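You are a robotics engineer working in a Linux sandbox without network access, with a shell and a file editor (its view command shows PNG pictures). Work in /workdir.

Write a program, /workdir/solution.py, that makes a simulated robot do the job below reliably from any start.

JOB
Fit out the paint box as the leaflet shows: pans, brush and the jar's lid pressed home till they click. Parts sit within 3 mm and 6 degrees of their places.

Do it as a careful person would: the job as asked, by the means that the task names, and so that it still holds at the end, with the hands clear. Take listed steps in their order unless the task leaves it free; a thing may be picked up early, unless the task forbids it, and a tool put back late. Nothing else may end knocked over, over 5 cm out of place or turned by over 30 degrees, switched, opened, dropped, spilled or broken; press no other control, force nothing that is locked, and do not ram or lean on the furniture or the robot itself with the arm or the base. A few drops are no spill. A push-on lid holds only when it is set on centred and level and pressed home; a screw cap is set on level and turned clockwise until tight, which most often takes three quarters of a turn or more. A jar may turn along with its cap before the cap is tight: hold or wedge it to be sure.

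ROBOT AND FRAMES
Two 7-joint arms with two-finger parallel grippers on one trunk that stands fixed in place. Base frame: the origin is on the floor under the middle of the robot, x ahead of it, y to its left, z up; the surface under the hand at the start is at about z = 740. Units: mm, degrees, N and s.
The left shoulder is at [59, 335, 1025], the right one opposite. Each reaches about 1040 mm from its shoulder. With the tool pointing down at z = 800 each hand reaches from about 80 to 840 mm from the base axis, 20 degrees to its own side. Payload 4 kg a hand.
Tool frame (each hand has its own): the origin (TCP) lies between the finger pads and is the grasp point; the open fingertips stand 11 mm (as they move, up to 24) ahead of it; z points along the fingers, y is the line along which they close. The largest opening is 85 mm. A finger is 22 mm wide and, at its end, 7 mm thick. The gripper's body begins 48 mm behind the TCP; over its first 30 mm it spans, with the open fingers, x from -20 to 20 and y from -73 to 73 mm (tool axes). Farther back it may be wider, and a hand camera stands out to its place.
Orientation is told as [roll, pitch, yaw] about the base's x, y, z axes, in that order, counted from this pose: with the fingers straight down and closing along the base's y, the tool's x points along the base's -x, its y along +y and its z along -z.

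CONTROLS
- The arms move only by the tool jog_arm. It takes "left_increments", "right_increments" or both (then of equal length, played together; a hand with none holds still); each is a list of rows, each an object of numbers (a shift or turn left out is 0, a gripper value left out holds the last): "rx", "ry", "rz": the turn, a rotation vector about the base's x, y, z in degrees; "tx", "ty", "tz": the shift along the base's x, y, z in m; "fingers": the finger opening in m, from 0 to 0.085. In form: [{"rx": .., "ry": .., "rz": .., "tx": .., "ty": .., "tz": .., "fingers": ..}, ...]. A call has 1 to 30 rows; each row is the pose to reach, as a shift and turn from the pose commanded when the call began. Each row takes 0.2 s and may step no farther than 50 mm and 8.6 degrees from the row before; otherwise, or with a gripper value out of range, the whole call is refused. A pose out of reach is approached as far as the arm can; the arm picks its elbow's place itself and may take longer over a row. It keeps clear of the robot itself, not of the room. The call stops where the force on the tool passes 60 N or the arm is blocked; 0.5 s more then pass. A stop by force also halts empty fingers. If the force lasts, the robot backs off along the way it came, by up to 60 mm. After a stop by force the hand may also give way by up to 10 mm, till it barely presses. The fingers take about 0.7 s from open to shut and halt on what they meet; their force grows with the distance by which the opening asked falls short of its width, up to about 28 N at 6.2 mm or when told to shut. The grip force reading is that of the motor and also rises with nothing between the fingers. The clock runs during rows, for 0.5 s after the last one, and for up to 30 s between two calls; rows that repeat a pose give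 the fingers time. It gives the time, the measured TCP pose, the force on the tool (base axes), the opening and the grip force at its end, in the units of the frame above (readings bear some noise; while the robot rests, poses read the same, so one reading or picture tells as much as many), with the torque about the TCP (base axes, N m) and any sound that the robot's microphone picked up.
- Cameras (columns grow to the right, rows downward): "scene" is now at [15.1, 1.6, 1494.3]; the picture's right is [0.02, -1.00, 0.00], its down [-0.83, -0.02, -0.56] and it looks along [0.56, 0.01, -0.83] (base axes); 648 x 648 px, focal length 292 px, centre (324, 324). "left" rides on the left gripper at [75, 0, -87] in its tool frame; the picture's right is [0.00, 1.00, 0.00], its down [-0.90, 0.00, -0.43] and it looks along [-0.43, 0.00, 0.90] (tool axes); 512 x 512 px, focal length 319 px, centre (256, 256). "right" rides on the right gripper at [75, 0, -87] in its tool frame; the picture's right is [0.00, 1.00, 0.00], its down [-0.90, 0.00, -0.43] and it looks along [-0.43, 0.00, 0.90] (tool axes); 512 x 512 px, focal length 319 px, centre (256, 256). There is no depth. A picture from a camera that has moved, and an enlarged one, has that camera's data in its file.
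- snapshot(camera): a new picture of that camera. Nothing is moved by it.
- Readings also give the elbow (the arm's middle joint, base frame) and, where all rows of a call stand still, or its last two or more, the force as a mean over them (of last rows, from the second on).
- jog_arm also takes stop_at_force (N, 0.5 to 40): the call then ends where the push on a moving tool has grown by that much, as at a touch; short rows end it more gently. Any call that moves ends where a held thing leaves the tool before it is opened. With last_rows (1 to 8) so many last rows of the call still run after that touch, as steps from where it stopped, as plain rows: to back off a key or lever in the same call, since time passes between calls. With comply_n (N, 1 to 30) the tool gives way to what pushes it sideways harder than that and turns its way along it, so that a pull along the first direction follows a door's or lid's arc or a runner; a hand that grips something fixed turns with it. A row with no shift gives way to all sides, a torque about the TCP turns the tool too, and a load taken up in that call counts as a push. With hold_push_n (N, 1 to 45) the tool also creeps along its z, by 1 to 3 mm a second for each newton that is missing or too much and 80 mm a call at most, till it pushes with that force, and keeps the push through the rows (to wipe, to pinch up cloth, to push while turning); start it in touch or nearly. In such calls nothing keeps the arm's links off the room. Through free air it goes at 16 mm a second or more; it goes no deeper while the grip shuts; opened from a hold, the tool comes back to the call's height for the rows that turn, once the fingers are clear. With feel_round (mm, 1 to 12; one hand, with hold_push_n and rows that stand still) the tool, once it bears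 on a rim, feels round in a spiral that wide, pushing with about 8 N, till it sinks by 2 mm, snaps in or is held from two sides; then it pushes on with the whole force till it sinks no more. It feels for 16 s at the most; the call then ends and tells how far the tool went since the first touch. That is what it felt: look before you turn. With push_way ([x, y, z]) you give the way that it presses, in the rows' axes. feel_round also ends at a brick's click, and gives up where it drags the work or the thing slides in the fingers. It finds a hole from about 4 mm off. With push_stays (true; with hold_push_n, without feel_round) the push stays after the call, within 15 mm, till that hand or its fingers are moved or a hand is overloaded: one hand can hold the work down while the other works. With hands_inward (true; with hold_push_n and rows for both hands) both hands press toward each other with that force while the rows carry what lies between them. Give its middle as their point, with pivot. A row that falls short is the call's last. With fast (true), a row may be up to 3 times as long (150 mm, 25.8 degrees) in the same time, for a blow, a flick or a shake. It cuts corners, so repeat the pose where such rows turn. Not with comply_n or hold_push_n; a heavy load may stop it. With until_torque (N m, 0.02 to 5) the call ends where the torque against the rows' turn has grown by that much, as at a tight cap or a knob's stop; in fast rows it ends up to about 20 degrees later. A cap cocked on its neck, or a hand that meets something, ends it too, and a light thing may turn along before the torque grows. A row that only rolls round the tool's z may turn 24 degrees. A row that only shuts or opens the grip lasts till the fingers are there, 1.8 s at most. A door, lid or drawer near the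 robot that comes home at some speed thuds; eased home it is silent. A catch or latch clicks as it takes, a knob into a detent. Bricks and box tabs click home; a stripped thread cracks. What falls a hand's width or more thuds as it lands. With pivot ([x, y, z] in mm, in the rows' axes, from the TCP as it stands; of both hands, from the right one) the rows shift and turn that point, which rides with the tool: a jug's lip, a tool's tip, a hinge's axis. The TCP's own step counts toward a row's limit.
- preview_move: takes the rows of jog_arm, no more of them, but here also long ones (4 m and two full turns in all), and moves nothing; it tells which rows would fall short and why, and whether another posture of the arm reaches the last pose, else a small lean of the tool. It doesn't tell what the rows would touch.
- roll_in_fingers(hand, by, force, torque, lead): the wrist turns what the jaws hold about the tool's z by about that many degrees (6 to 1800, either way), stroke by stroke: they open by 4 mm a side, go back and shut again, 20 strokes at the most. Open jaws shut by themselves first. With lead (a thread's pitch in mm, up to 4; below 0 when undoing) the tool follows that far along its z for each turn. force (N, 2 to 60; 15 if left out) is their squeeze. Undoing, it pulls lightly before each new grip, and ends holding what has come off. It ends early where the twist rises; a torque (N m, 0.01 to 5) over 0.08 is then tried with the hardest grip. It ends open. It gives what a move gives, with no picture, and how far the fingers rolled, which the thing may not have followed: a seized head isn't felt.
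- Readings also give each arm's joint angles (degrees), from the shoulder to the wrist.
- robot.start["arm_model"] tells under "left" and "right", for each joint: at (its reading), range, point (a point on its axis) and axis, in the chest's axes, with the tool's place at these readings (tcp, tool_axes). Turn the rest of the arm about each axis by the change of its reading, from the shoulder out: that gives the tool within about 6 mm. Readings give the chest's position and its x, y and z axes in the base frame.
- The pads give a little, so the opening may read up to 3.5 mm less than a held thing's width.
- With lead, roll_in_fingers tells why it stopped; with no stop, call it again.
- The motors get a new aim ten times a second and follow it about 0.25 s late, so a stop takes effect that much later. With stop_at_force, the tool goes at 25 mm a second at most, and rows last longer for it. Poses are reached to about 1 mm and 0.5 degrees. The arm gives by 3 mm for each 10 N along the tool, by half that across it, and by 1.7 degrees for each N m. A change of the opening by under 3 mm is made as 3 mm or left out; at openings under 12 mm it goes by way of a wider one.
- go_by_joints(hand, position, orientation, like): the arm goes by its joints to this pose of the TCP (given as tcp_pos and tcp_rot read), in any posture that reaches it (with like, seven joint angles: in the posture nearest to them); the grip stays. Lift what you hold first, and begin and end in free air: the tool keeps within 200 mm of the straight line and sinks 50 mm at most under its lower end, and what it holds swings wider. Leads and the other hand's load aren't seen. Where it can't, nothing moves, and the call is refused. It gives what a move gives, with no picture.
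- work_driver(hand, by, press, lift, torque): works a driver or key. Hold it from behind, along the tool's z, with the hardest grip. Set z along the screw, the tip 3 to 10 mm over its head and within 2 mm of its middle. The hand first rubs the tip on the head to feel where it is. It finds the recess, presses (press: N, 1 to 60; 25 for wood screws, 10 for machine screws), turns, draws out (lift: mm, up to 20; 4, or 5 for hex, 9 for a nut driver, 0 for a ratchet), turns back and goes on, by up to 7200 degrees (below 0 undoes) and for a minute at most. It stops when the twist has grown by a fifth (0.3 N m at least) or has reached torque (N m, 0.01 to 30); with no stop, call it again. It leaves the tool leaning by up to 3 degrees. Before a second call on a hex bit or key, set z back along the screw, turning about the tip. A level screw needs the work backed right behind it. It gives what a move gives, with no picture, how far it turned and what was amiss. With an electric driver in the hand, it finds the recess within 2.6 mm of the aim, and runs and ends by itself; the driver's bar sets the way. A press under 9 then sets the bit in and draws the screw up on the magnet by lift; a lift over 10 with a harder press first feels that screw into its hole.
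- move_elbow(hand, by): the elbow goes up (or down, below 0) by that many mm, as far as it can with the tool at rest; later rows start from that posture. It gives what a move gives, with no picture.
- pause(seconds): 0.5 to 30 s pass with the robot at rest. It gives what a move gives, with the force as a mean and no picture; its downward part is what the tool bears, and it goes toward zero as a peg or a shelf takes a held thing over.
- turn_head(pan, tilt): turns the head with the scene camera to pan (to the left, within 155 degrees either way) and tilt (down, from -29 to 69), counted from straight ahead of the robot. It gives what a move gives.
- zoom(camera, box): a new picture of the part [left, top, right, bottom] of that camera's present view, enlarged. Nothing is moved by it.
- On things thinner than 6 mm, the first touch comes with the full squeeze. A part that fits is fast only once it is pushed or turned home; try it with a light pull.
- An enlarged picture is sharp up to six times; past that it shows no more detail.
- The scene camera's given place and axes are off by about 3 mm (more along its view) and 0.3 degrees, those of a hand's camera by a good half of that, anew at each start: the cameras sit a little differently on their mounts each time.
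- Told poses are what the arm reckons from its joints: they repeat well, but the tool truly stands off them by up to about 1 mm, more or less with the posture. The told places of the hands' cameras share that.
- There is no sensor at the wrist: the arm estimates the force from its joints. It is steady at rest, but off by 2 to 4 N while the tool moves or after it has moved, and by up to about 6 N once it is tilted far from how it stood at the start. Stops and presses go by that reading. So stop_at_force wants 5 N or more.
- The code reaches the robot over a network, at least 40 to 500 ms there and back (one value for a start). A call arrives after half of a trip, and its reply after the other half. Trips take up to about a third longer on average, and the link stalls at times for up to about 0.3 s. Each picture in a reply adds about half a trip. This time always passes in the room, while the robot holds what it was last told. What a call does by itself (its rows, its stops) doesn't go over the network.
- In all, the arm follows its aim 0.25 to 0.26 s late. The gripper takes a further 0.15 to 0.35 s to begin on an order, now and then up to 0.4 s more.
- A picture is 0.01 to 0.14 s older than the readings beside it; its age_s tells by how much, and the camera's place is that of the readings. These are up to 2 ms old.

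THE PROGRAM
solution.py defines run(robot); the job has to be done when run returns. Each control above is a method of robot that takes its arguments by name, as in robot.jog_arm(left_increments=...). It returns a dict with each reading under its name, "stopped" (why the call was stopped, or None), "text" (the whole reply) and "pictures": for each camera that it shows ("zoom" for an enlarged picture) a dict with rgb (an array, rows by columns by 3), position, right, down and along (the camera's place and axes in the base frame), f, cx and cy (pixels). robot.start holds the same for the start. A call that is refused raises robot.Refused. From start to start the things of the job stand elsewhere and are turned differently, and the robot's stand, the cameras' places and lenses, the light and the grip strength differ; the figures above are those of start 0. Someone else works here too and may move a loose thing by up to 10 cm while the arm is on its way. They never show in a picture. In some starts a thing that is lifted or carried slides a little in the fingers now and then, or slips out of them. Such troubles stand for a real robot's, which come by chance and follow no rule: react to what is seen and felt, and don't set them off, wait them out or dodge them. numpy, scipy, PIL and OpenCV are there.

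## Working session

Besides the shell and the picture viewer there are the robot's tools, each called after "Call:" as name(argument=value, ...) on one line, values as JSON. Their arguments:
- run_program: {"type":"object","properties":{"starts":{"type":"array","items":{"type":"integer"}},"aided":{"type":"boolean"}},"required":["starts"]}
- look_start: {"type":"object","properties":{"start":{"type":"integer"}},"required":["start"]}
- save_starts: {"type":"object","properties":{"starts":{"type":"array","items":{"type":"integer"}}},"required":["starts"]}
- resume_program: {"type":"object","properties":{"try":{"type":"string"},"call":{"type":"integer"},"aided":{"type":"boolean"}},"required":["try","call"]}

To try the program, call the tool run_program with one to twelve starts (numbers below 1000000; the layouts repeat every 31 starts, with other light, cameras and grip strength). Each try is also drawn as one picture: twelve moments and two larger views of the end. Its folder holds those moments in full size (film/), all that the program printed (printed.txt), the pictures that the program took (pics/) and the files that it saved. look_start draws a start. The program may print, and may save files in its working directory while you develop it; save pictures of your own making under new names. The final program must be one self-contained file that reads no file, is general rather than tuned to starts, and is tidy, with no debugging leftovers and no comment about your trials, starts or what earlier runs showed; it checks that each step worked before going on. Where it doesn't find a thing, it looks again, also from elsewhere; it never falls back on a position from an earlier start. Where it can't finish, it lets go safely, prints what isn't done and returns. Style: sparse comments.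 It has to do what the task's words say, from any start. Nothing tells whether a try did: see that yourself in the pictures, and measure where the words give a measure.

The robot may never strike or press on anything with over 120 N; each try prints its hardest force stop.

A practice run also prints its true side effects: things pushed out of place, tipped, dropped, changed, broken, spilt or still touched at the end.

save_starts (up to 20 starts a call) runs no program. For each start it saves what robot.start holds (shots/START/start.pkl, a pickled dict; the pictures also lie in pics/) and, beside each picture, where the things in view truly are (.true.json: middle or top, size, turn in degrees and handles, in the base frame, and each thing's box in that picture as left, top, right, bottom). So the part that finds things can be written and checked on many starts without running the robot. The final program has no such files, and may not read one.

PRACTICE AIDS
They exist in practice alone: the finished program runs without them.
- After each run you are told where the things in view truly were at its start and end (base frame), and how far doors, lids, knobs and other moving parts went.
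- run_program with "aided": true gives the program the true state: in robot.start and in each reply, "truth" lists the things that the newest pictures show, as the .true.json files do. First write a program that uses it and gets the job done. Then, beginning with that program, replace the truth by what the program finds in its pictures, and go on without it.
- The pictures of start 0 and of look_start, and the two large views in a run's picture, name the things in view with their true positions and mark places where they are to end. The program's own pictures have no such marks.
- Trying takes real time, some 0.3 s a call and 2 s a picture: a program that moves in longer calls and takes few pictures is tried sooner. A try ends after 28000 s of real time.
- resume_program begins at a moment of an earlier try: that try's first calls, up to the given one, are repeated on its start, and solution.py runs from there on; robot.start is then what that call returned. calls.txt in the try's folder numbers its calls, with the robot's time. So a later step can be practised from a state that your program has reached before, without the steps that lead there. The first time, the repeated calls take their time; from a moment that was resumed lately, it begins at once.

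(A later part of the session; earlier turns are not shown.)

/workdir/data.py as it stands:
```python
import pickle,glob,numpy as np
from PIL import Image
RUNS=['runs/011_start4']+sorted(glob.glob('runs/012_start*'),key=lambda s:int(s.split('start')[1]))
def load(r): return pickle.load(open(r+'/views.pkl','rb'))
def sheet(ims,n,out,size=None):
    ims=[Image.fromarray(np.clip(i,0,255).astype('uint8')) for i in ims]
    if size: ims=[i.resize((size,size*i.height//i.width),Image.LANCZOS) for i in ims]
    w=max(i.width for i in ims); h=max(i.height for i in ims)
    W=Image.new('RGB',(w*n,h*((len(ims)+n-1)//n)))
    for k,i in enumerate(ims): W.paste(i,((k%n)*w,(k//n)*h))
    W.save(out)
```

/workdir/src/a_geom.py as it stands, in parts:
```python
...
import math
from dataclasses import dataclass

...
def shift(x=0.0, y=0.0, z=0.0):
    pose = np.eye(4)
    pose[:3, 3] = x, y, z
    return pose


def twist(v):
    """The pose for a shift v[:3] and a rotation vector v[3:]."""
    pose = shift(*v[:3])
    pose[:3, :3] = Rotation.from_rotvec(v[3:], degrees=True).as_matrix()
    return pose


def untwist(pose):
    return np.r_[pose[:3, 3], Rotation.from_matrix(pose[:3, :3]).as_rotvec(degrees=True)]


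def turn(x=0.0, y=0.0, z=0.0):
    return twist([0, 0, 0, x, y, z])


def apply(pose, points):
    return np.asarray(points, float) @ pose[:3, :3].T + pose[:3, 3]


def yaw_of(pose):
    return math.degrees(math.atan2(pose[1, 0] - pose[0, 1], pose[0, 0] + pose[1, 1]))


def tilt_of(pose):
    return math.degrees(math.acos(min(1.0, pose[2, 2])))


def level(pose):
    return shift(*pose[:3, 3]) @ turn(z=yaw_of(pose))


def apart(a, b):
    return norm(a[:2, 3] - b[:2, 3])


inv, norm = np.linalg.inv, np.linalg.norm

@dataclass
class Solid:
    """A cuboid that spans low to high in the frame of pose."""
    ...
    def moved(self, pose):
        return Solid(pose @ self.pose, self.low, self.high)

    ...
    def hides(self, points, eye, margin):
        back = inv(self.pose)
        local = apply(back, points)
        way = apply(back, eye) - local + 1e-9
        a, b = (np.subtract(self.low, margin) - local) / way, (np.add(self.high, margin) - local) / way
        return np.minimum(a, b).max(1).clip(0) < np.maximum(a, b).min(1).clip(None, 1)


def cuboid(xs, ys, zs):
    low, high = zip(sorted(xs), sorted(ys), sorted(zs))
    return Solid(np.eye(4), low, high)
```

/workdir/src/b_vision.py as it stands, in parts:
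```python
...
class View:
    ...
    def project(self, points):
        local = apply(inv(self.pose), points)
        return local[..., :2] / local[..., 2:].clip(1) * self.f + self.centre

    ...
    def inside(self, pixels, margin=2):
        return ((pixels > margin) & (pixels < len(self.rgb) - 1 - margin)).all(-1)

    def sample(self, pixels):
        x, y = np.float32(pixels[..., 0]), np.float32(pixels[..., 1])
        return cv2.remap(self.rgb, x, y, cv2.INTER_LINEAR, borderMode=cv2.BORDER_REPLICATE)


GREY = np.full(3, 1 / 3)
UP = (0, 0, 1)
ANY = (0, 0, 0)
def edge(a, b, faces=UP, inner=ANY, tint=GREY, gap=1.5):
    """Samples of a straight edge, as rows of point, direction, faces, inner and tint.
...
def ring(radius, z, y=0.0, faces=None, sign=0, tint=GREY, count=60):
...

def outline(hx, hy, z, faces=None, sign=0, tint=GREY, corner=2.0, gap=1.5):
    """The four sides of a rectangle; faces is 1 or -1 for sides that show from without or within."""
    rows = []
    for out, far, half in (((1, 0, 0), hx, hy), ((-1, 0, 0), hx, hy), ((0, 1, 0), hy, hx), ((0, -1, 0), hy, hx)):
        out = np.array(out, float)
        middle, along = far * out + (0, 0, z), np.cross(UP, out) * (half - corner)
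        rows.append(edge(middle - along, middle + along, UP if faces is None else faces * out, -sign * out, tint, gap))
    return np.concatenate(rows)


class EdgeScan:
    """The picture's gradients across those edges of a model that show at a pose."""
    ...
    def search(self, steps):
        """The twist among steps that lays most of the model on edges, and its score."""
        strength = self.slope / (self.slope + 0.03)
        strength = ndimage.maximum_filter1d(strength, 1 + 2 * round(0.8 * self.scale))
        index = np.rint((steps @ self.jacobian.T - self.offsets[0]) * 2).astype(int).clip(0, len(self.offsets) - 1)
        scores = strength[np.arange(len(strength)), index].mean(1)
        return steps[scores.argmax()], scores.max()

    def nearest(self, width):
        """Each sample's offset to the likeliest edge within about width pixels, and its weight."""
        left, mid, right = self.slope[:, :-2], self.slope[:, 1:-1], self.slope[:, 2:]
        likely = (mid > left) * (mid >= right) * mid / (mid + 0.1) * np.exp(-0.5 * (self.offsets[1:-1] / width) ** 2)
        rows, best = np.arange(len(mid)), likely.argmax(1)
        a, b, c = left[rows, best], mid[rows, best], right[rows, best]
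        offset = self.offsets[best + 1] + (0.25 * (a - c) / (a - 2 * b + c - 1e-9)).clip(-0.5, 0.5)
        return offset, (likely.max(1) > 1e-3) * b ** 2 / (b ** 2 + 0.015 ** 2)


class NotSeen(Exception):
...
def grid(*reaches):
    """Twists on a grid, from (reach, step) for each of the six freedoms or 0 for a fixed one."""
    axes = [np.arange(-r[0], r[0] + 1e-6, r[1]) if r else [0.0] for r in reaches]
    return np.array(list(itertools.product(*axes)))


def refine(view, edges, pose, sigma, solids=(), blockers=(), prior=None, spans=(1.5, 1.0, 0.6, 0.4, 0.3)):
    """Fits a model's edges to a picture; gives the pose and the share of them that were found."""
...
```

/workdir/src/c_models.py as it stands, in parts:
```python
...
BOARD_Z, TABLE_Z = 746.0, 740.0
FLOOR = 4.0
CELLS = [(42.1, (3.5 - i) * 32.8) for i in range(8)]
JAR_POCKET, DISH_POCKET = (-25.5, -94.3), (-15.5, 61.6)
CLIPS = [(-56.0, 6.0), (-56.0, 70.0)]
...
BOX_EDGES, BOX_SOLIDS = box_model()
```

View /workdir/v/a.png

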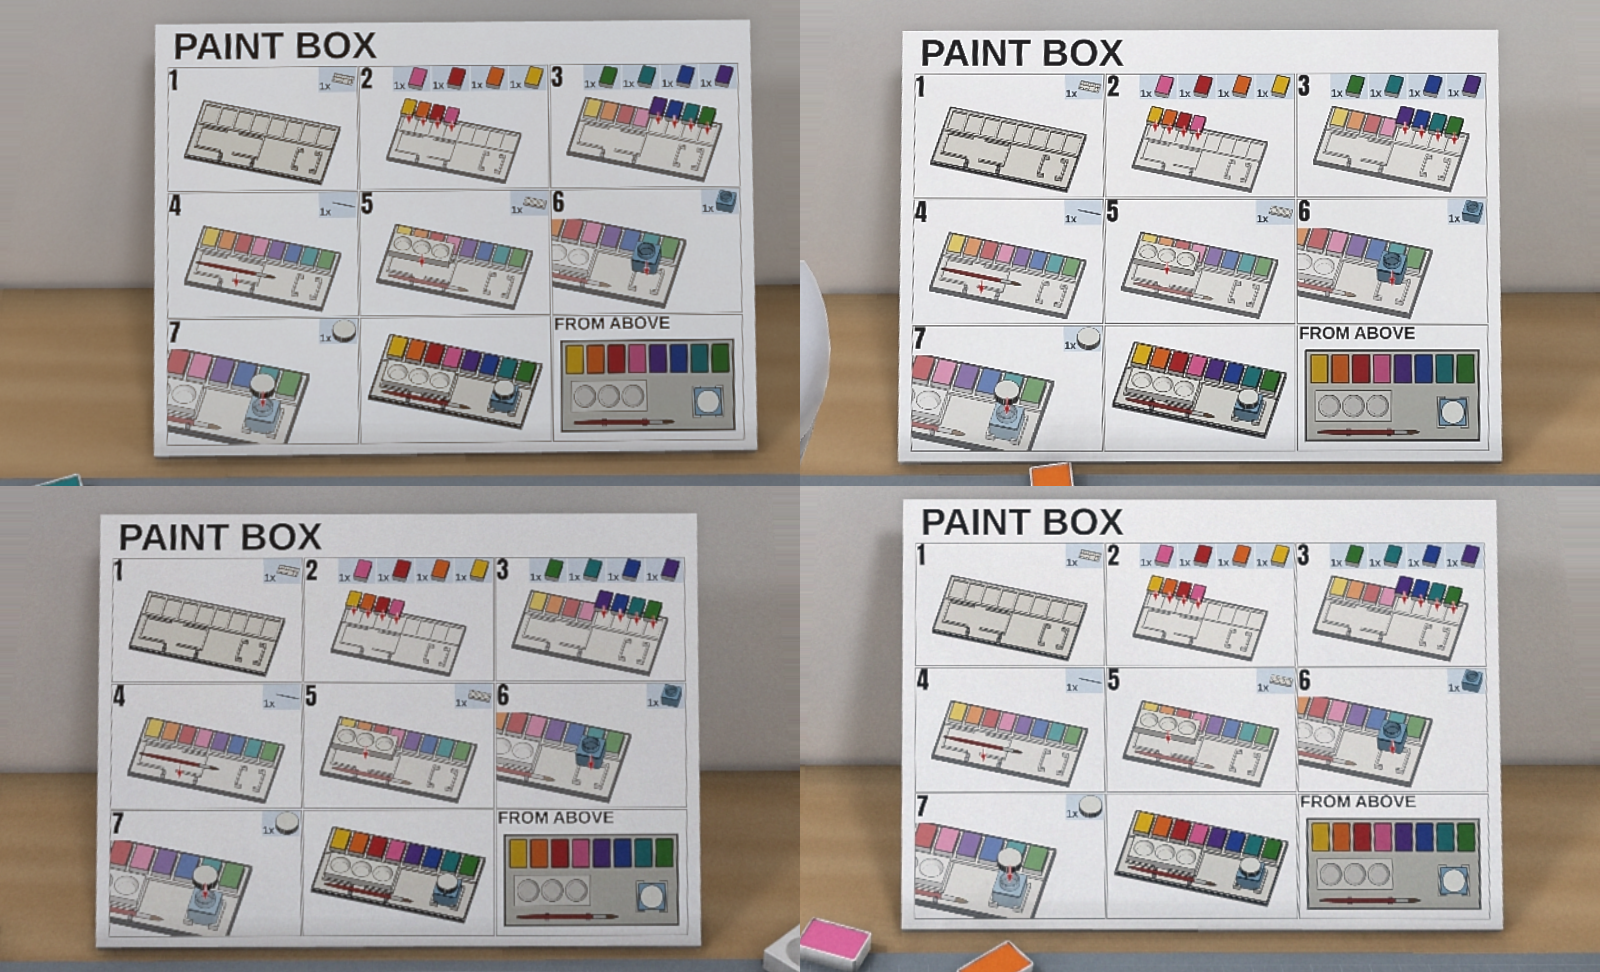

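```bash
cd /workdir && python3 - <<'E'
import pickle
S=pickle.load(open('shots/0/start.pkl','rb'))
print([ (j['range']) for j in S['arm_model']['left']['joints']] if 'joints' in S['arm_model']['left'] else S['arm_model']['left'])
print(S.keys())
E
cat >> src/c_models.py <<'E'
BOARD = cuboid((-180, 140), (-380, 380), (-6, 0))
BRUSH_RESTS = [cuboid((-116, -96), (y - 5, y + 5), (0, 13)) for y in (-228, -292)]
LEAFLET = Solid(turn(y=30), (-3, -213, 0), (40, 213, 305))
SWATCH_PITCH, SWATCH_ROW = 14.6, (32, -135, 56)


@dataclass
class Kind:
    """A sort of part. Its origin is on top of the gripped body; in the box the fingers close along its x."""
    edges: np.ndarray
    solids: list
    height: float  # of the origin over the foot
    patch: tuple  # half sizes of the face that it is spotted by, and the gap to the background
    symmetry: float  # the least turn that leaves it alike
    widths: tuple  # along x and, if it can be held so, along y
    dip: float  # how far under the origin the fingertips go
    sink: float  # from first meeting its place to home
    clicks: bool


def painted(edges, hue):
    """Lets the edges that are marked PAINT respond to this hue."""
    edges = edges.copy()
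    if hue is not None:
        colour = cv2.cvtColor(np.float32([[[hue, 1, 1]]]), cv2.COLOR_HSV2RGB)[0, 0]
        edges[~edges[:, 4].any(1), 4] = (colour - colour.mean()) / norm(colour - colour.mean())
    return edges


def brush_edges():
    rows = [edge((-1.2, 80, 0), (1.2, 80, 0), UP, (0, -1, 0), PAINT, 0.3)]
    profile = [(79, 1.7), (60, 2.75), (50, 3.1), (40, 3.3), (20, 3.4), (-38, 3.4)]
    for s in (-1, 1):
        rows += [edge((s * r0, y0, 0), (s * r1, y1, 0), UP, (-s, 0, 0), PAINT, 3)
                 for (y0, r0), (y1, r1) in zip(profile, profile[1:])]
        rows.append(edge((s * 3.2, -42, 0), (s * 3.1, -60, 0), UP, (-s, 0, 0), BLUE, 3))
    rows.append(edge((-1.5, -40, 3.2), (1.5, -40, 3.2), UP, (0, 1, 0), PAINT, 0.35))
    rows.append(edge((-1.5, -61.7, 2.9), (1.5, -61.7, 2.9), UP, (0, 1, 0), BLUE, 0.35))
    return np.concatenate(rows)


PAN = Kind(np.concatenate([outline(21.2, 12.72, 0, 1, 1, PAINT), outline(20.95, 12.47, -0.97, -1, 1, PAINT),
                           outline(22.5, 13.97, -0.05, -1, 1, BLUE, gap=2), outline(22.4, 13.9, 0, 1, 1, gap=2),
                           outline(21.3, 12.73, -14, 1, gap=3)]),
           [cuboid((-22.5, 22.5), (-14, 14), (-14, 0))], 14, (19, 10.5, 4), 180, (45, 28), 7, 6, True)
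BRUSH = Kind(brush_edges(), [cuboid((-3.5, 3.5), (-80, 80), (-3.5, 3.5))], 3.5, (2.5, 55, 3), 360, (7,), 2.3, 6, True)
DISH = Kind(np.concatenate([outline(23.95, 60, 0, -1, 1, BLUE, gap=3), outline(23.65, 59.7, 0, 1, 1, gap=3),
                            outline(23.65, 59.65, -16, 1, gap=4)] + [ring(17.43, 0, y, count=36) for y in (-38, 0, 38)]),
            [cuboid((-24, 24), (-60, 60), (-16, 0))], 16, (21, 56, 6), 180, (48,), 7.5, 6, False)
JAR = Kind(np.concatenate([ring(11.96, 10.07, sign=-1), ring(14.1, 10.07, count=30), outline(21, 21, 0, -1, gap=2),
                           outline(20.4, 20.4, 0.27, 1, 1, gap=2), outline(20.6, 20.6, -28, 1, corner=5, gap=3)]),
           [cuboid((-21, 21), (-21, 21), (-28, 0)), cuboid((-11, 11), (-11, 11), (0, 10))],
           28, (17, 17, 20), 90, (42,), 13, 10, False)
LID = Kind(np.concatenate([ring(18, -0.3, faces=-1, sign=1, tint=BLUE, count=80), ring(18.05, 0.1, faces=1, sign=1, count=80),
                           ring(17.95, -12.8, faces=1)]),
           [cuboid((-x, x), (-y, y), (-12.8, 0)) for x, y in ((17.5, 9), (14, 14), (9, 17.5))],
           12.8, (12, 12, 8), 15, (36,), 9, 8, True)
BRUSH_HUE, JAR_HUE = 358, 203


@dataclass(eq=False)
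class Part:
    name: str
    kind: Kind
    home: np.ndarray  # in the box's frame
    hue: float = None
    pose: np.ndarray = None
    seated: bool = False

    def solids(self, pose=None):
        pose = self.pose if pose is None else pose
        return [] if pose is None else [solid.moved(pose) for solid in self.kind.solids]


def parts_in_order(hues):
    pans = [Part(f"pan {i + 1}", PAN, shift(*cell, FLOOR + PAN.height), hue)
            for i, (cell, hue) in enumerate(zip(CELLS, hues))]
    return pans + [Part("brush", BRUSH, shift(*np.mean(CLIPS, axis=0), 9.3), BRUSH_HUE),
                   Part("mixing dish", DISH, shift(*DISH_POCKET, FLOOR + DISH.height)),
                   Part("jar", JAR, shift(*JAR_POCKET, FLOOR + JAR.height), JAR_HUE),
                   Part("lid", LID, shift(*JAR_POCKET, 44))]
E
python3 - <<'E'
s=open('/workdir/src/b_vision.py').read()
s=s.replace('''GREY = np.full(3, 1 / 3)
''','''GREY, BLUE, PAINT = (1 / 3, 1 / 3, 1 / 3), (0, 0, 1), (0, 0, 0)
''').replace("corner=2.0","corner=3.0")
open('/workdir/src/b_vision.py','w').write(s)
E
cat > src/d_find.py <<'E'


# ---------------------------------------------------------------- finding things

class Plan:
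    """A picture laid flat on the level plane through a point; what blockers hide is blank."""

    def __init__(self, view, middle, reach, blockers=(), step=2.0):
        self.step = step
        span = np.arange(-reach, reach, step)
        self.points = np.stack(np.meshgrid(span, span, [0.0], indexing="ij"), -1)[:, :, 0] + middle
        pixels = view.project(self.points)
        self.shown = view.inside(pixels)
        for solid in blockers:
            self.shown[self.shown] = ~solid.hides(self.points[self.shown], view.eye, 1)
        if not self.shown.any():
            raise NotSeen("the place is out of view")
        self.rgb = view.sample(pixels)
        self.hue, self.saturation, _ = cv2.split(cv2.cvtColor(self.rgb, cv2.COLOR_RGB2HSV))

    def likeness(self, hue):
        if hue is None:
            light = np.log(self.rgb[..., 2] + 10)
            return np.where(self.shown, light, np.median(light[self.shown]))
        return self.shown * self.saturation * np.exp(-0.5 * (wrap(self.hue - hue) / 9) ** 2)

    def match(self, signal, regions, size, yaws, count=3):
        """The poses, best first, at which the first of regions(x, y) outshines each of the others."""
        span = np.arange(-(n := math.ceil(size / self.step)), n + 1) * self.step
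        x, y = np.meshgrid(span, span, indexing="ij")
        scores = []
        for a in np.radians(yaws):
            masks = regions(x * math.cos(a) + y * math.sin(a), y * math.cos(a) - x * math.sin(a))
            means = [cv2.filter2D(np.float32(signal), -1, np.float32(m / m.sum())) for m in masks]
            scores.append(means[0] - np.max(means[1:], axis=0))
        best = np.max(scores, axis=0) * self.shown
        peaks = np.argwhere((best == ndimage.maximum_filter(best, round(40 / self.step))) & (best > 0.08))
        peaks = sorted(map(tuple, peaks), key=lambda p: -best[p])[:count]
        return [(shift(*self.points[p]) @ turn(z=yaws[np.argmax([s[p] for s in scores])]), best[p]) for p in peaks]

    def patches(self, hue, hx, hy, gap):
        def regions(x, y):
            return [(abs(x) <= hx) & (abs(y) <= hy)] + [
                (abs(s * u - hu - gap - 3) <= 3) & (abs(v) <= hv)
                for s in (-1, 1) for u, hu, v, hv in ((x, hx, y, hy), (y, hy, x, hx))]

        size = math.hypot(hx + gap + 6, hy + gap + 6)
        yaws = np.linspace(0, 180, round(max(hx, hy) ** 0.5 * 5), endpoint=False) if hx != hy else [0, 45]
        return self.match(self.likeness(hue), regions, size, yaws)


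def fit_box(view, guess, blockers, reach=6.0):
    scan = EdgeScan(view, BOX_EDGES, guess, BOX_SOLIDS, blockers, reach + 6)
    step, _ = scan.search(grid((reach, 1), (reach, 1), (4.5, 1.5), 0, 0, (reach / 4, 0.75)))
    pose, share = refine(view, BOX_EDGES, guess @ twist(step), (5, 5, 5, 1, 1, 1), BOX_SOLIDS, blockers)
    if share < 0.55:
        raise NotSeen("the box doesn't show")
    return pose, share


def find_box(view, middle):
    fits = []
    for guess, _ in Plan(view, (*middle, BOARD_Z + 8), 600, step=4).patches(None, 62, 128, 8):
        for flip in (0, 180):
            with suppress(NotSeen):
                fits.append(fit_box(view, guess @ shift(z=-8) @ turn(z=flip), (), 12))
    if not fits:
        raise NotSeen("the box isn't found")
    return max(fits, key=lambda fit: fit[1])[0]


def white_of(view, box):
    """The colour of the box's bare floor, scaled to a mean of one."""
    pixels = view.project(apply(box, list(itertools.product(range(-55, 10, 8), range(-60, -8, 8), [FLOOR]))))
    if not view.inside(pixels).any():
        raise NotSeen("the box's floor is out of view")
    colour = np.median(view.sample(pixels[view.inside(pixels)][None])[0], axis=0)
    return colour / colour.mean()


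def read_leaflet(view, box):
    """Finds the leaflet by the row of pans in its view from above; gives its pose and their hues."""
    middles = (3.5 - np.arange(8)) * SWATCH_PITCH

    def regions(x, y):
        off = abs(y[..., None] - middles).min(-1)
        row = (abs(x) < 7) & (abs(y) < middles[0] + 12)
        return [row & (off < 4), row & (off > 6.3), (abs(x - 24) < 3) & (off < 4), (abs(x + 24) < 3) & (off < 4)]

    middle = (*apply(box, (190, 0, 0))[:2], TABLE_Z + SWATCH_ROW[2])
    plan = Plan(view, middle, 350, step=1.4)
    for row, _ in plan.match(plan.saturation * plan.shown, regions, 70, yaw_of(box) + np.arange(-12, 13, 2)):
        spots = apply(row, [[(x, y + dy, 0) for x in range(-6, 7, 2) for dy in (-2, 0, 2)] for y in middles])
        colours = np.median(view.sample(view.project(spots)), axis=1)
        hues, saturation, _ = cv2.cvtColor(colours[None], cv2.COLOR_RGB2HSV)[0].T
        if saturation.min() > 0.3 and np.sort(abs(wrap(hues - hues[:, None])))[:, 1].min() > 12:
            return row @ inv(shift(*SWATCH_ROW)), hues.tolist()
    raise NotSeen("the leaflet can't be read")


def fit_part(view, part, guess, blockers, rough=True):
    """Fits a lying part's pose near a guess; gives it and the share of its edges that were found."""
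    kind, edges = part.kind, painted(part.kind.edges, part.hue)
    own = JAR_CORE if kind is JAR else ()
    spin = 0 if kind is LID else (12, 3) if kind in (PAN, JAR) else (4, 1)
    if kind is BRUSH:
        steps, sigma = grid((4, 0.7), (12, 1), (6, 3), 0, 0, spin), (5, 8, 4, 1, 0.01, 5)
    else:
        tilt = (15, 7.5) if kind in (PAN, LID) else (6, 6)
        steps, sigma = grid((5, 1.25), (5, 1.25), (6, 6), tilt, tilt, spin), (6, 6, 6, 10, 10, 8 if spin else 0.01)
    if rough:
        guess = guess @ twist(EdgeScan(view, edges, guess, own, blockers, 15).search(steps)[0])
    return refine(view, edges, guess, sigma, own, blockers, spans=(2.5, 1.5, 1.0, 0.6, 0.4, 0.3))


def spot_part(view, part, middle, reach, blockers):
    """Rough poses at which a part may lie, best first, with their scores."""
    kind = part.kind
    plan = Plan(view, (*middle, BOARD_Z + (9 if kind is BRUSH else kind.height - 1)), reach, blockers)
    return plan.patches(part.hue, *kind.patch)


def find_part(view, part, middle, reach, blockers):
    """The best fit of a part among the places where it is spotted."""
    fits = []
    for guess, _ in spot_part(view, part, middle, reach, blockers):
        if part.kind is BRUSH:
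            guesses = [guess @ turn(z=a) @ shift(y=-17) for a in (0, 180)]
        elif part.kind is JAR:
            guesses = [guess @ turn(z=a) @ shift(x, y) for a in range(0, 90, 18) for x, y in ((0, 0),)]
        else:
            guesses = [guess]
        for guess in guesses:
            with suppress(NotSeen):
                fits.append(fit_part(view, part, guess, blockers))
    if not fits:
        raise NotSeen(f"the {part.name} isn't found")
    return max(fits, key=lambda fit: fit[1])
E
python3 - <<'E'
s=open('/workdir/src/a_geom.py').read()
s=s.replace("from dataclasses","from contextlib import suppress\nfrom dataclasses").replace("def apart(","def wrap(angle, period=360):\n    return (angle + period / 2) % period - period / 2\n\n\ndef apart(")
open('/workdir/src/a_geom.py','w').write(s)
s=open('/workdir/src/c_models.py').read()
s=s.replace("@dataclass\nclass Kind","@dataclass(eq=False)\nclass Kind").replace("BRUSH_HUE, JAR_HUE","JAR_CORE = [cuboid((-19, 19), (-19, 19), (-27, -1)), cuboid((-10, 10), (-10, 10), (-1, 9))]\nBRUSH_HUE, JAR_HUE")
open('/workdir/src/c_models.py','w').write(s)
E
cat > t7.py <<'E'
from dev import *
import time,sys
NAME={'brush':'travel brush','mixing dish':'mixing dish','jar':'water jar','lid':'jar lid'}
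for r in RUNS[int(sys.argv[1])::2]:
    V=load(r);t0=time.time();T=V['scene']['truth']
    try: box=find_box(View(V['sr']),(630,-200))
    except NotSeen: box=find_box(View(V['sl']),(630,200))
    t1=time.time();w=white_of(View(V['sr']),box);leaf,hues=read_leaflet(View(V['leaf'],white=w),box);t2=time.time()
    print(r[-4:],untwist(box),'leaf',untwist(inv(level(box))@leaf)[[0,1,5]],np.round(hues),round(t1-t0,1),round(t2-t1,1))
    out=[]
    for p in parts_in_order(hues):
        c=[]
        for k,y in(('sl',290),('sr',-290)):
            c+=spot_part(View(V[k],white=w),p,(630,y),400,[LEAFLET.moved(leaf)]+[cuboid((-72,72),(-138,138),(0,8)).moved(box)])
        c.sort(key=lambda x:-x[1]);nm=NAME.get(p.name,'paint pan')
        d=min(norm(np.array(t['centre'][:2])-c[0][0][:2,3]) for t in T if t['name']==nm) if c else -1
        sec=[s for q,s in c if apart(q,c[0][0])>30]
        out.append(f"{p.name[:5]} {d:.0f} {c[0][1]:.2f}/{sec[0] if sec else 0:.2f}" if c else p.name+' none')
    print('    ',' | '.join(out),round(time.time()-t2,1))
E
export OMP_NUM_THREADS=1 OPENBLAS_NUM_THREADS=1; python3 t7.py 0 > /tmp/a.txt 2>&1 & python3 t7.py 1; wait; cat /tmp/a.txt
```

```text
{'at': [-16.04, 27.24, -44.37, 88.43, 19.64, 72.37, 148.85], 'range': [[-175.0, 175.0], [-126.0, 126.0], [-175.0, 175.0], [2.0, 145.0], [-175.0, 175.0], [-117.0, 117.0], [-175.0, 175.0]], 'point': [[60.0, 330.0, -128.4], [58.5, 335.2, 0.0], [149.3, 367.9, 187.0], [239.3, 389.0, 376.1], [406.8, 280.8, 315.1], [493.1, 228.4, 283.0], [493.1, 228.3, 115.5]], 'axis': [[0.0, 0.0, -1.0], [-0.2763, 0.9611, 0.0], [0.44, 0.1265, 0.8891], [0.4001, 0.8587, -0.3201], [0.8157, -0.4929, -0.3027], [0.5172, 0.8558, 0.0002], [0.0002, 0.0001, -1.0]], 'slides': [False, False, False, False, False, False, False], 'tcp': [493.1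, 228.3, -26.5], 'tool_axes': [[-1.0, -0.0001, -0.0002], [-0.0001, 1.0, 0.0001], [0.0002, 0.0001, -1.0]]}
dict_keys(['stopped', 'text', 't', 'left_tcp_pos', 'left_tcp_rot', 'left_force', 'left_moment', 'left_opening', 'left_grasp_force', 'left_joint angles', 'left_elbow', 'right_tcp_pos', 'right_tcp_rot', 'right_force', 'right_moment', 'right_opening', 'right_grasp_force', 'right_joint angles', 'right_elbow', 'chest position', 'chest axes', 'head pan, tilt', 'pictures', 'arm_model'])
art7 [697.    59.97 743.2   -0.04   0.32  -0.  ] leaf [164.13   1.63  -2.  ] [ 45.  21. 358. 335. 262. 226. 185. 116.] 13.6 4.1
     pan 1 2 0.79/0.00 | pan 2 2 0.74/0.00 | pan 3 4 0.73/0.22 | pan 4 7 0.25/0.00 | pan 5 none | pan 6 none | pan 7 none | pan 8 2 0.54/0.00 | brush 17 0.37/0.13 | mixin 6 0.38/0.37 | jar 4 0.29/0.00 | lid 1 0.55/0.49 61.8
rt13 [ 645.02 -137.88  752.85   -0.11    0.16    0.03] leaf [194.61  -2.41  -6.  ] [ 45.  20. 358. 333. 260. 226. 185. 119.] 14.2 3.5
     pan 1 8 0.80/0.00 | pan 2 10 0.66/0.09 | pan 3 9 0.72/0.21 | pan 4 10 0.49/0.00 | pan 5 8 0.55/0.00 | pan 6 8 0.64/0.00 | pan 7 12 0.59/0.00 | pan 8 11 0.51/0.00 | brush 13 0.38/0.13 | mixin 9 0.37/0.32 | jar 2 0.28/0.08 | lid 8 0.59/0.47 65.2
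rt21 [635.88  56.63 743.12   0.01   0.46   0.27] leaf [164.9    1.62  -2.  ] [ 45.  20. 359. 335. 262. 225. 185. 115.] 14.8 4.2
     pan 1 10 0.81/0.00 | pan 2 9 0.70/0.00 | pan 3 9 0.73/0.23 | pan 4 13 0.44/0.00 | pan 5 9 0.59/0.00 | pan 6 11 0.69/0.00 | pan 7 13 0.71/0.00 | pan 8 10 0.55/0.00 | brush 13 0.36/0.11 | mixin 16 0.44/0.35 | jar 12 0.29/0.00 | lid 10 0.57/0.54 68.9
rt26 [692.45  10.71 746.24  -0.23   0.45   0.26] leaf [174.46   3.19  -6.  ] [ 45.  20. 359. 335. 262. 227. 185. 116.] 17.2 3.7
     pan 1 0 0.80/0.00 | pan 2 1 0.71/0.00 | pan 3 1 0.74/0.22 | pan 4 4 0.46/0.00 | pan 5 0 0.59/0.00 | pan 6 2 0.65/0.00 | pan 7 1 0.71/0.00 | pan 8 2 0.54/0.00 | brush 17 0.39/0.13 | mixin 3 0.44/0.33 | jar 4 0.30/0.00 | lid 4 0.63/0.45 63.0
rt30 [638.6  -87.34 750.73   0.04   0.38  -0.01] leaf [180.72   0.41  -6.  ] [ 45.  21. 358. 335. 261. 225. 184. 114.] 13.6 3.6
     pan 1 4 0.82/0.00 | pan 2 4 0.62/0.00 | pan 3 4 0.73/0.21 | pan 4 4 0.49/0.00 | pan 5 4 0.59/0.00 | pan 6 2 0.64/0.00 | pan 7 3 0.70/0.00 | pan 8 1 0.56/0.00 | brush 9 0.35/0.28 | mixin 10 0.48/0.39 | jar 4 0.30/0.00 | lid 3 0.51/0.43 66.5
art4 [640.79  60.06 748.56  -0.22   0.4    0.25] leaf [183.52 -38.17  -4.  ] [ 45.  21. 359. 336. 264. 227. 184. 110.] 13.6 4.2
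     pan 1 1 0.83/0.00 | pan 2 2 0.79/0.10 | pan 3 0 0.74/0.20 | pan 4 1 0.49/0.00 | pan 5 1 0.59/0.00 | pan 6 1 0.63/0.00 | pan 7 2 0.69/0.00 | pan 8 1 0.58/0.00 | brush 13 0.37/0.11 | mixin 4 0.45/0.35 | jar 7 0.30/0.00 | lid 4 0.64/0.47 61.8
art9 [644.69  61.7  746.85  -0.01   0.57   0.2 ] leaf [169.81   2.49  -4.  ] [ 45.  20. 359. 334. 262. 227. 185. 115.] 12.5 3.9
     pan 1 5 0.80/0.00 | pan 2 4 0.77/0.00 | pan 3 1 0.71/0.20 | pan 4 2 0.45/0.00 | pan 5 3 0.59/0.00 | pan 6 3 0.63/0.00 | pan 7 2 0.61/0.00 | pan 8 3 0.55/0.00 | brush 14 0.33/0.24 | mixin 7 0.50/0.35 | jar 4 0.29/0.00 | lid 3 0.57/0.50 65.6
rt14 [648.57 -32.64 747.46   0.16   0.35  -0.15] leaf [173.44   1.12  -4.  ] [ 45.  21. 359. 336. 263. 227. 184. 114.] 15.5 4.4
     pan 1 13 0.82/0.08 | pan 2 11 0.70/0.00 | pan 3 11 0.74/0.21 | pan 4 12 0.46/0.00 | pan 5 13 0.59/0.00 | pan 6 13 0.64/0.00 | pan 7 13 0.70/0.00 | pan 8 11 0.53/0.00 | brush 20 0.36/0.13 | mixin 13 0.45/0.37 | jar 11 0.29/0.00 | lid 10 0.55/0.49 66.2
rt25 [695.58   6.65 744.87   0.09   0.28  -0.17] leaf [161.68  15.63  -2.  ] [ 45.  20. 357. 334. 262. 226. 186. 116.] 17.0 4.0
     pan 1 6 0.81/0.00 | pan 2 5 0.77/0.10 | pan 3 6 0.73/0.22 | pan 4 13 0.23/0.00 | pan 5 none | pan 6 none | pan 7 21 0.08/0.00 | pan 8 none | brush 10 0.33/0.11 | mixin 5 0.41/0.27 | jar 1 0.30/0.00 | lid 1 0.58/0.48 63.7
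rt28 [645.31  53.95 742.32  -0.09   0.47  -0.07] leaf [169.07 -11.5   -4.  ] [ 45.  21. 358. 336. 262. 225. 185. 117.] 14.4 3.7
     pan 1 7 0.81/0.00 | pan 2 9 0.62/0.08 | pan 3 9 0.73/0.21 | pan 4 8 0.48/0.00 | pan 5 8 0.59/0.00 | pan 6 12 0.71/0.00 | pan 7 11 0.48/0.00 | pan 8 8 0.50/0.00 | brush 7 0.35/0.23 | mixin 4 0.52/0.38 | jar 8 0.29/0.00 | lid 3 0.55/0.49 66.3
```

```bash
cd /workdir && python3 - <<'E'
s=open('src/d_find.py').read()
a=s.index("    def match(");b=s.index("def fit_box(")
s=s[:a]+'''    def match(self, signal, groups, yaws, count=3):
        """The poses, best first, at which the first group of rectangles outshines each other group."""
        size = len(signal)

        def mean(image, x, y, hx, hy):
            blurred = cv2.blur(image, (2 * int(hy / self.step) + 1, 2 * int(hx / self.step) + 1))
            return np.roll(blurred, (-round(x / self.step), -round(y / self.step)), (0, 1))

        scores = []
        for yaw in yaws:
            m = cv2.getRotationMatrix2D((size / 2, size / 2), -float(yaw), 1)
            turned = cv2.warpAffine(np.float32(signal), m, (size, size), borderMode=cv2.BORDER_REPLICATE)
            means = [sum(mean(turned, *rectangle) for rectangle in group) / len(group) for group in groups]
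            scores.append(cv2.warpAffine(means[0] - np.max(means[1:], axis=0), m, (size, size),
                                         flags=cv2.WARP_INVERSE_MAP | cv2.INTER_LINEAR))
        best = np.max(scores, axis=0) * self.shown
        peaks = np.argwhere((best == ndimage.maximum_filter(best, round(40 / self.step))) & (best > 0.08))
        peaks = sorted(map(tuple, peaks), key=lambda p: -best[p])[:count]
        return [(shift(*self.points[p]) @ turn(z=yaws[np.argmax([s[p] for s in scores])]), best[p]) for p in peaks]

    def patches(self, hue, hx, hy, gap):
        sides = [[side] for s in (-1, 1) for side in ((s * (hx + gap + 3), 0, 3, hy), (0, s * (hy + gap + 3), hx, 3))]
        yaws = np.linspace(0, 180, round(max(hx, hy) ** 0.5 * 6), endpoint=False) if hx != hy else [0, 45]
        return self.match(self.likeness(hue), [[(0, 0, hx, hy)]] + sides, yaws)


'''+s[b:]
a=s.index("    def regions(x, y):\n        off");b=s.index("        spots = apply(row")
s=s[:a]+'''    groups = [[(0, y, 7, 4) for y in middles], [(0, y + SWATCH_PITCH / 2, 7, 1) for y in middles],
              [(24, 0, 3, 55)], [(-24, 0, 3, 55)]]
    plan = Plan(view, (*apply(box, (190, 0, 0))[:2], TABLE_Z + SWATCH_ROW[2]), 400, step=1.4)
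    for row, _ in plan.match(plan.saturation * plan.shown, groups, yaw_of(box) + np.arange(-12, 13, 2)):
'''+s[b:]
s=s.replace('''            return row @ inv(shift(*SWATCH_ROW)), hues.tolist()
''','''            scan = EdgeScan(view, LEAFLET_EDGES, row, (), (), 60)
            step, _ = scan.search(grid((12, 2), (12, 2), 0, 0, 0, (9, 0.5)))
            return refine(view, LEAFLET_EDGES, row @ twist(step), (9, 9, 3, 0.2, 1, 3), spans=(6, 3, 2))[0], hues.tolist()
''').replace("TABLE_Z + SWATCH_ROW[2]","TABLE_Z + SWATCH_HEIGHT").replace("(3.5 - np.arange(8)) * SWATCH_PITCH\n\n","(3.5 - np.arange(8)) * SWATCH_PITCH\n")
s=s.replace("grid((reach, 1), (reach, 1), (4.5, 1.5), 0, 0, (reach / 4, 0.75))","grid((reach, reach / 6), (reach, reach / 6), (4.5, 1.5), 0, 0, (reach / 4, 0.75))")
open('src/d_find.py','w').write(s)
s=open('src/c_models.py').read()
a=s.index("LEAFLET = ");b=s.index("@dataclass(eq=False)\nclass Kind")
s=s[:a]+'''
# The leaflet's frame: origin amid the row of pans in its view from above, on the leaning sheet.
SWATCH_PITCH, SWATCH_HEIGHT = 14.6, 56.0
LEAFLET = Solid(turn(y=30), (-3, -78, -65), (40, 348, 243))
SHEET = apply(LEAFLET.pose, [(0, -75, -62), (0, 345, -62), (0, 345, 240), (0, -75, 240)])
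LEAFLET_EDGES = np.concatenate([edge(a, b, (-1, 0, 1), SHEET.mean(0) - (a + b) / 2, BLUE, 10)
                                for a, b in zip(SHEET, np.roll(SHEET, 1, 0))])


'''+s[b:]
open('src/c_models.py','w').write(s)
s=open('src/b_vision.py').read()
a=s.index("        strength = self.slope / (self.slope");b=s.index("    def nearest")
s=s[:a]+'''        some = np.linspace(0, len(self.slope) - 1, min(160, len(self.slope))).astype(int)
        strength = self.slope[some] / (self.slope[some] + 0.03)
        strength = ndimage.maximum_filter1d(strength, 1 + 2 * round(0.8 * self.scale))
        scores = np.zeros(len(steps))
        for row, jacobian in zip(strength, self.jacobian[some]):
            scores += row.take((steps @ (2 * jacobian) + (0.5 - 2 * self.offsets[0])).astype(int), mode="clip")
        return steps[scores.argmax()], scores.max() / len(some)

'''+s[b:]
s=s.replace("return np.array(list(itertools.product(*axes)))","return np.stack(np.meshgrid(*axes), -1).reshape(-1, 6)")
open('src/b_vision.py','w').write(s)
E
cat > t7.py <<'E'
from dev import *
import time,sys
NAME={'brush':'travel brush','mixing dish':'mixing dish','jar':'water jar','lid':'jar lid'}
for r in RUNS[int(sys.argv[1])::2]:
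    V=load(r);t0=time.time();T=V['scene']['truth']
    try: box=find_box(View(V['sr']),(630,-200))
    except NotSeen: box=find_box(View(V['sl']),(630,200))
    t1=time.time();w=white_of(View(V['sr']),box);leaf,hues=read_leaflet(View(V['leaf'],white=w),box);t2=time.time()
    print(r[-4:],untwist(box),'leaf',untwist(inv(level(box))@leaf),round(t1-t0,1),round(t2-t1,1))
    bl=[LEAFLET.moved(leaf)]+[cuboid((-72,72),(-138,138),(0,8)).moved(box)]
    for p in parts_in_order(hues)[8:]:
        c=[];nm=NAME.get(p.name,'paint pan')
        for k,y in(('sl',290),('sr',-290)):
            v=View(V[k],white=w)
            for g,s in spot_part(v,p,(630,y),450,bl):
                d=min(norm(np.array(t['centre'][:2])-g[:2,3]) for t in T if t['name']==nm)
                try: f,q=fit_part(v,p,g,bl)
                except NotSeen: q=0
                c.append((s,f"d{d:.0f} {s:.2f} q{q:.2f} t{tilt_of(f):.0f}"))
        print('    ',p.name,' | '.join(x[1] for x in sorted(c)[::-1]),round(time.time()-t2,1))
E
export OMP_NUM_THREADS=1 OPENBLAS_NUM_THREADS=1; python3 t7.py 0 > /tmp/a.txt 2>&1 & python3 t7.py 1; wait; cat /tmp/a.txt
```

```text
art7 [696.01  59.98 744.25   0.05   0.37   0.1 ] leaf [ 188.11 -135.1    49.73   -0.     -1.28    0.05] 2.1 0.8
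     brush d17 0.35 q0.91 t0 | d552 0.09 q0.16 t0 | d551 0.09 q0.15 t0 2.8
     mixing dish d1 0.38 q0.98 t1 | d300 0.27 q0.61 t15 | d195 0.18 q0.82 t16 | d360 0.18 q0.59 t18 | d404 0.18 q0.51 t10 | d264 0.17 q0.65 t8 5.7
     jar d4 0.30 q0.85 t5 6.2
     lid d2 0.53 q0.94 t1 | d269 0.41 q0.54 t9 | d389 0.40 q0.43 t13 | d394 0.29 q0.49 t16 | d423 0.29 q0.46 t4 | d589 0.27 q0.41 t9 6.9
rt13 [ 644.83 -137.84  753.06   -0.09    0.15    0.04] leaf [ 197.95 -135.61   48.99   -0.03   -1.44   -0.22] 2.1 1.0
     brush d16 0.31 q0.77 t0 | d31 0.19 q0.63 t0 | d518 0.09 q0.08 t0 | d516 0.09 q0.08 t0 | d514 0.09 q0.08 t0 2.6
     mixing dish d11 0.35 q1.00 t1 | d465 0.15 q0.34 t12 | d329 0.15 q0.24 t10 | d431 0.14 q0.34 t9 | d688 0.12 q0.22 t7 | d497 0.12 q0.22 t6 5.6
     jar d2 0.29 q0.73 t8 6.2
     lid d10 0.60 q0.96 t2 | d140 0.28 q0.57 t16 | d415 0.25 q0.37 t14 | d466 0.22 q0.51 t12 | d544 0.21 q0.42 t9 | d457 0.16 q0.44 t18 7.0
rt21 [635.13  56.65 744.01   0.01   0.47   0.25] leaf [ 188.48 -134.51   48.42   -0.01   -1.06    0.1 ] 1.9 0.9
     brush d13 0.33 q0.91 t0 | d378 0.09 q0.15 t0 | d345 0.09 q0.15 t0 2.1
     mixing dish d16 0.43 q0.90 t7 | d270 0.30 q0.66 t13 | d342 0.28 q0.61 t16 | d154 0.18 q0.79 t13 | d853 0.16 q0.19 t7 | d460 0.16 q0.57 t11 4.5
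     jar d12 0.29 q0.88 t2 5.0
     lid d10 0.55 q0.93 t1 | d327 0.45 q0.48 t26 | d385 0.43 q0.39 t3 | d327 0.40 q0.45 t21 | d411 0.38 q0.38 t7 | d366 0.38 q0.49 t6 5.9
rt26 [693.05  10.66 745.57  -0.2    0.42   0.31] leaf [ 189.31 -134.76   48.82   -0.05   -1.37    0.16] 2.1 1.0
     brush d17 0.33 q0.67 t0 | d374 0.10 q0.17 t0 2.7
     mixing dish d4 0.40 q0.99 t2 | d350 0.23 q0.62 t18 | d51 0.20 q0.36 t8 | d409 0.19 q0.35 t7 | d381 0.19 q0.58 t19 | d348 0.18 q0.48 t18 5.6
     jar d4 0.30 q0.72 t3 6.1
     lid d2 0.61 q1.00 t10 | d365 0.43 q0.42 t15 | d254 0.42 q0.51 t7 | d467 0.38 q0.41 t15 | d435 0.38 q0.41 t2 | d513 0.38 q0.42 t11 6.9
rt30 [640.29 -87.55 748.78  -0.01   0.31  -0.04] leaf [ 187.33 -134.81   49.31    0.     -1.07   -0.23] 2.2 0.9
     brush d10 0.31 q0.76 t0 | d30 0.19 q0.60 t0 | d697 0.10 q0.10 t0 2.2
     mixing dish d8 0.42 q0.90 t0 | d518 0.24 q0.54 t12 | d549 0.20 q0.63 t16 | d523 0.18 q0.69 t8 | d575 0.16 q0.34 t6 | d366 0.15 q0.73 t19 5.1
     jar d4 0.30 q0.69 t6 5.6
     lid d1 0.50 q0.93 t1 | d554 0.34 q0.48 t7 | d267 0.33 q0.35 t14 | d244 0.33 q0.56 t11 | d412 0.32 q0.47 t12 | d457 0.32 q0.47 t4 6.4
art4 [640.74  60.05 748.61  -0.21   0.4    0.28] leaf [ 198.24 -174.57   49.71    0.     -1.39    0.61] 2.2 0.8
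     brush d17 0.30 q0.62 t0 | d27 0.21 q0.51 t0 | d520 0.09 q0.17 t0 | d515 0.09 q0.13 t0 | d514 0.09 q0.11 t0 2.8
     mixing dish d4 0.40 q1.00 t1 | d315 0.20 q0.74 t17 | d870 0.17 q0.18 t4 | d181 0.17 q0.83 t18 | d366 0.17 q0.35 t6 | d288 0.16 q0.49 t11 5.5
     jar d4 0.29 q0.65 t9 6.1
     lid d4 0.65 q0.86 t2 | d409 0.40 q0.45 t14 | d226 0.40 q0.51 t14 | d546 0.37 q0.54 t16 | d417 0.33 q0.46 t10 | d312 0.32 q0.44 t15 6.8
art9 [645.46  61.69 745.88   0.06   0.5    0.31] leaf [ 187.35 -135.08   50.16    0.04   -1.28   -0.01] 2.0 1.0
     brush d19 0.29 q0.48 t0 | d28 0.19 q0.44 t0 | d665 0.10 q0.16 t0 | d91 0.10 q0.16 t0 2.6
     mixing dish d7 0.42 q1.00 t5 | d267 0.20 q0.66 t16 | d411 0.18 q0.54 t13 | d266 0.17 q0.60 t9 | d854 0.16 q0.23 t8 | d363 0.16 q0.33 t12 5.7
     jar d4 0.29 q0.61 t10 6.2
     lid d4 0.55 q0.96 t2 | d345 0.42 q0.36 t14 | d310 0.41 q0.44 t9 | d408 0.37 q0.51 t13 | d454 0.36 q0.51 t6 | d411 0.35 q0.37 t19 7.0
rt14 [649.08 -32.7  746.86   0.2    0.31  -0.1 ] leaf [ 188.19 -135.06   48.35    0.04   -1.32   -0.4 ] 2.1 0.9
     brush d24 0.31 q0.65 t0 | d22 0.19 q0.61 t0 | d482 0.09 q0.14 t0 | d446 0.09 q0.18 t0 2.1
     mixing dish d10 0.43 q0.98 t1 | d362 0.21 q0.52 t15 | d398 0.21 q0.45 t14 | d403 0.20 q0.48 t13 | d364 0.20 q0.38 t11 | d365 0.17 q0.64 t9 4.5
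     jar d11 0.29 q0.73 t5 5.1
     lid d10 0.54 q0.96 t1 | d362 0.42 q0.48 t11 | d384 0.41 q0.40 t5 | d409 0.39 q0.51 t4 | d378 0.39 q0.48 t9 | d564 0.35 q0.43 t14 5.9
rt25 [691.57   6.95 749.25  -0.06   0.45  -0.42] leaf [ 196.06 -120.7    45.13    0.02   -1.45   -0.02] 2.0 0.9
     brush d12 0.34 q0.66 t0 | d31 0.21 q0.58 t0 | d579 0.09 q0.15 t0 | d582 0.09 q0.13 t0 2.8
     mixing dish d1 0.39 q0.91 t0 | d301 0.24 q0.66 t10 | d279 0.23 q0.35 t14 | d303 0.18 q0.56 t11 | d325 0.17 q0.49 t11 | d269 0.16 q0.63 t13 5.6
     jar d5 0.30 q0.71 t5 6.1
     lid d1 0.58 q0.95 t1 | d407 0.44 q0.40 t3 | d354 0.41 q0.49 t15 | d458 0.32 q0.50 t5 | d414 0.31 q0.57 t5 | d996 0.31 q0.30 t19 6.9
rt28 [645.44  53.95 742.18  -0.11   0.46  -0.09] leaf [ 190.22 -149.02   49.28   -0.05   -1.1    -0.59] 2.0 0.9
     brush d12 0.31 q0.82 t0 | d26 0.19 q0.49 t0 | d600 0.09 q0.17 t0 | d633 0.09 q0.13 t0 2.4
     mixing dish d4 0.49 q0.94 t1 | d390 0.32 q0.62 t9 | d452 0.24 q0.31 t13 | d290 0.19 q0.68 t13 | d430 0.18 q0.58 t8 | d421 0.17 q0.52 t12 5.4
     jar d8 0.29 q0.68 t5 5.9
     lid d6 0.59 q1.00 t16 | d324 0.46 q0.44 t9 | d400 0.44 q0.53 t4 | d322 0.42 q0.45 t13 | d470 0.38 q0.47 t5 | d410 0.37 q0.36 t11 6.6
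```

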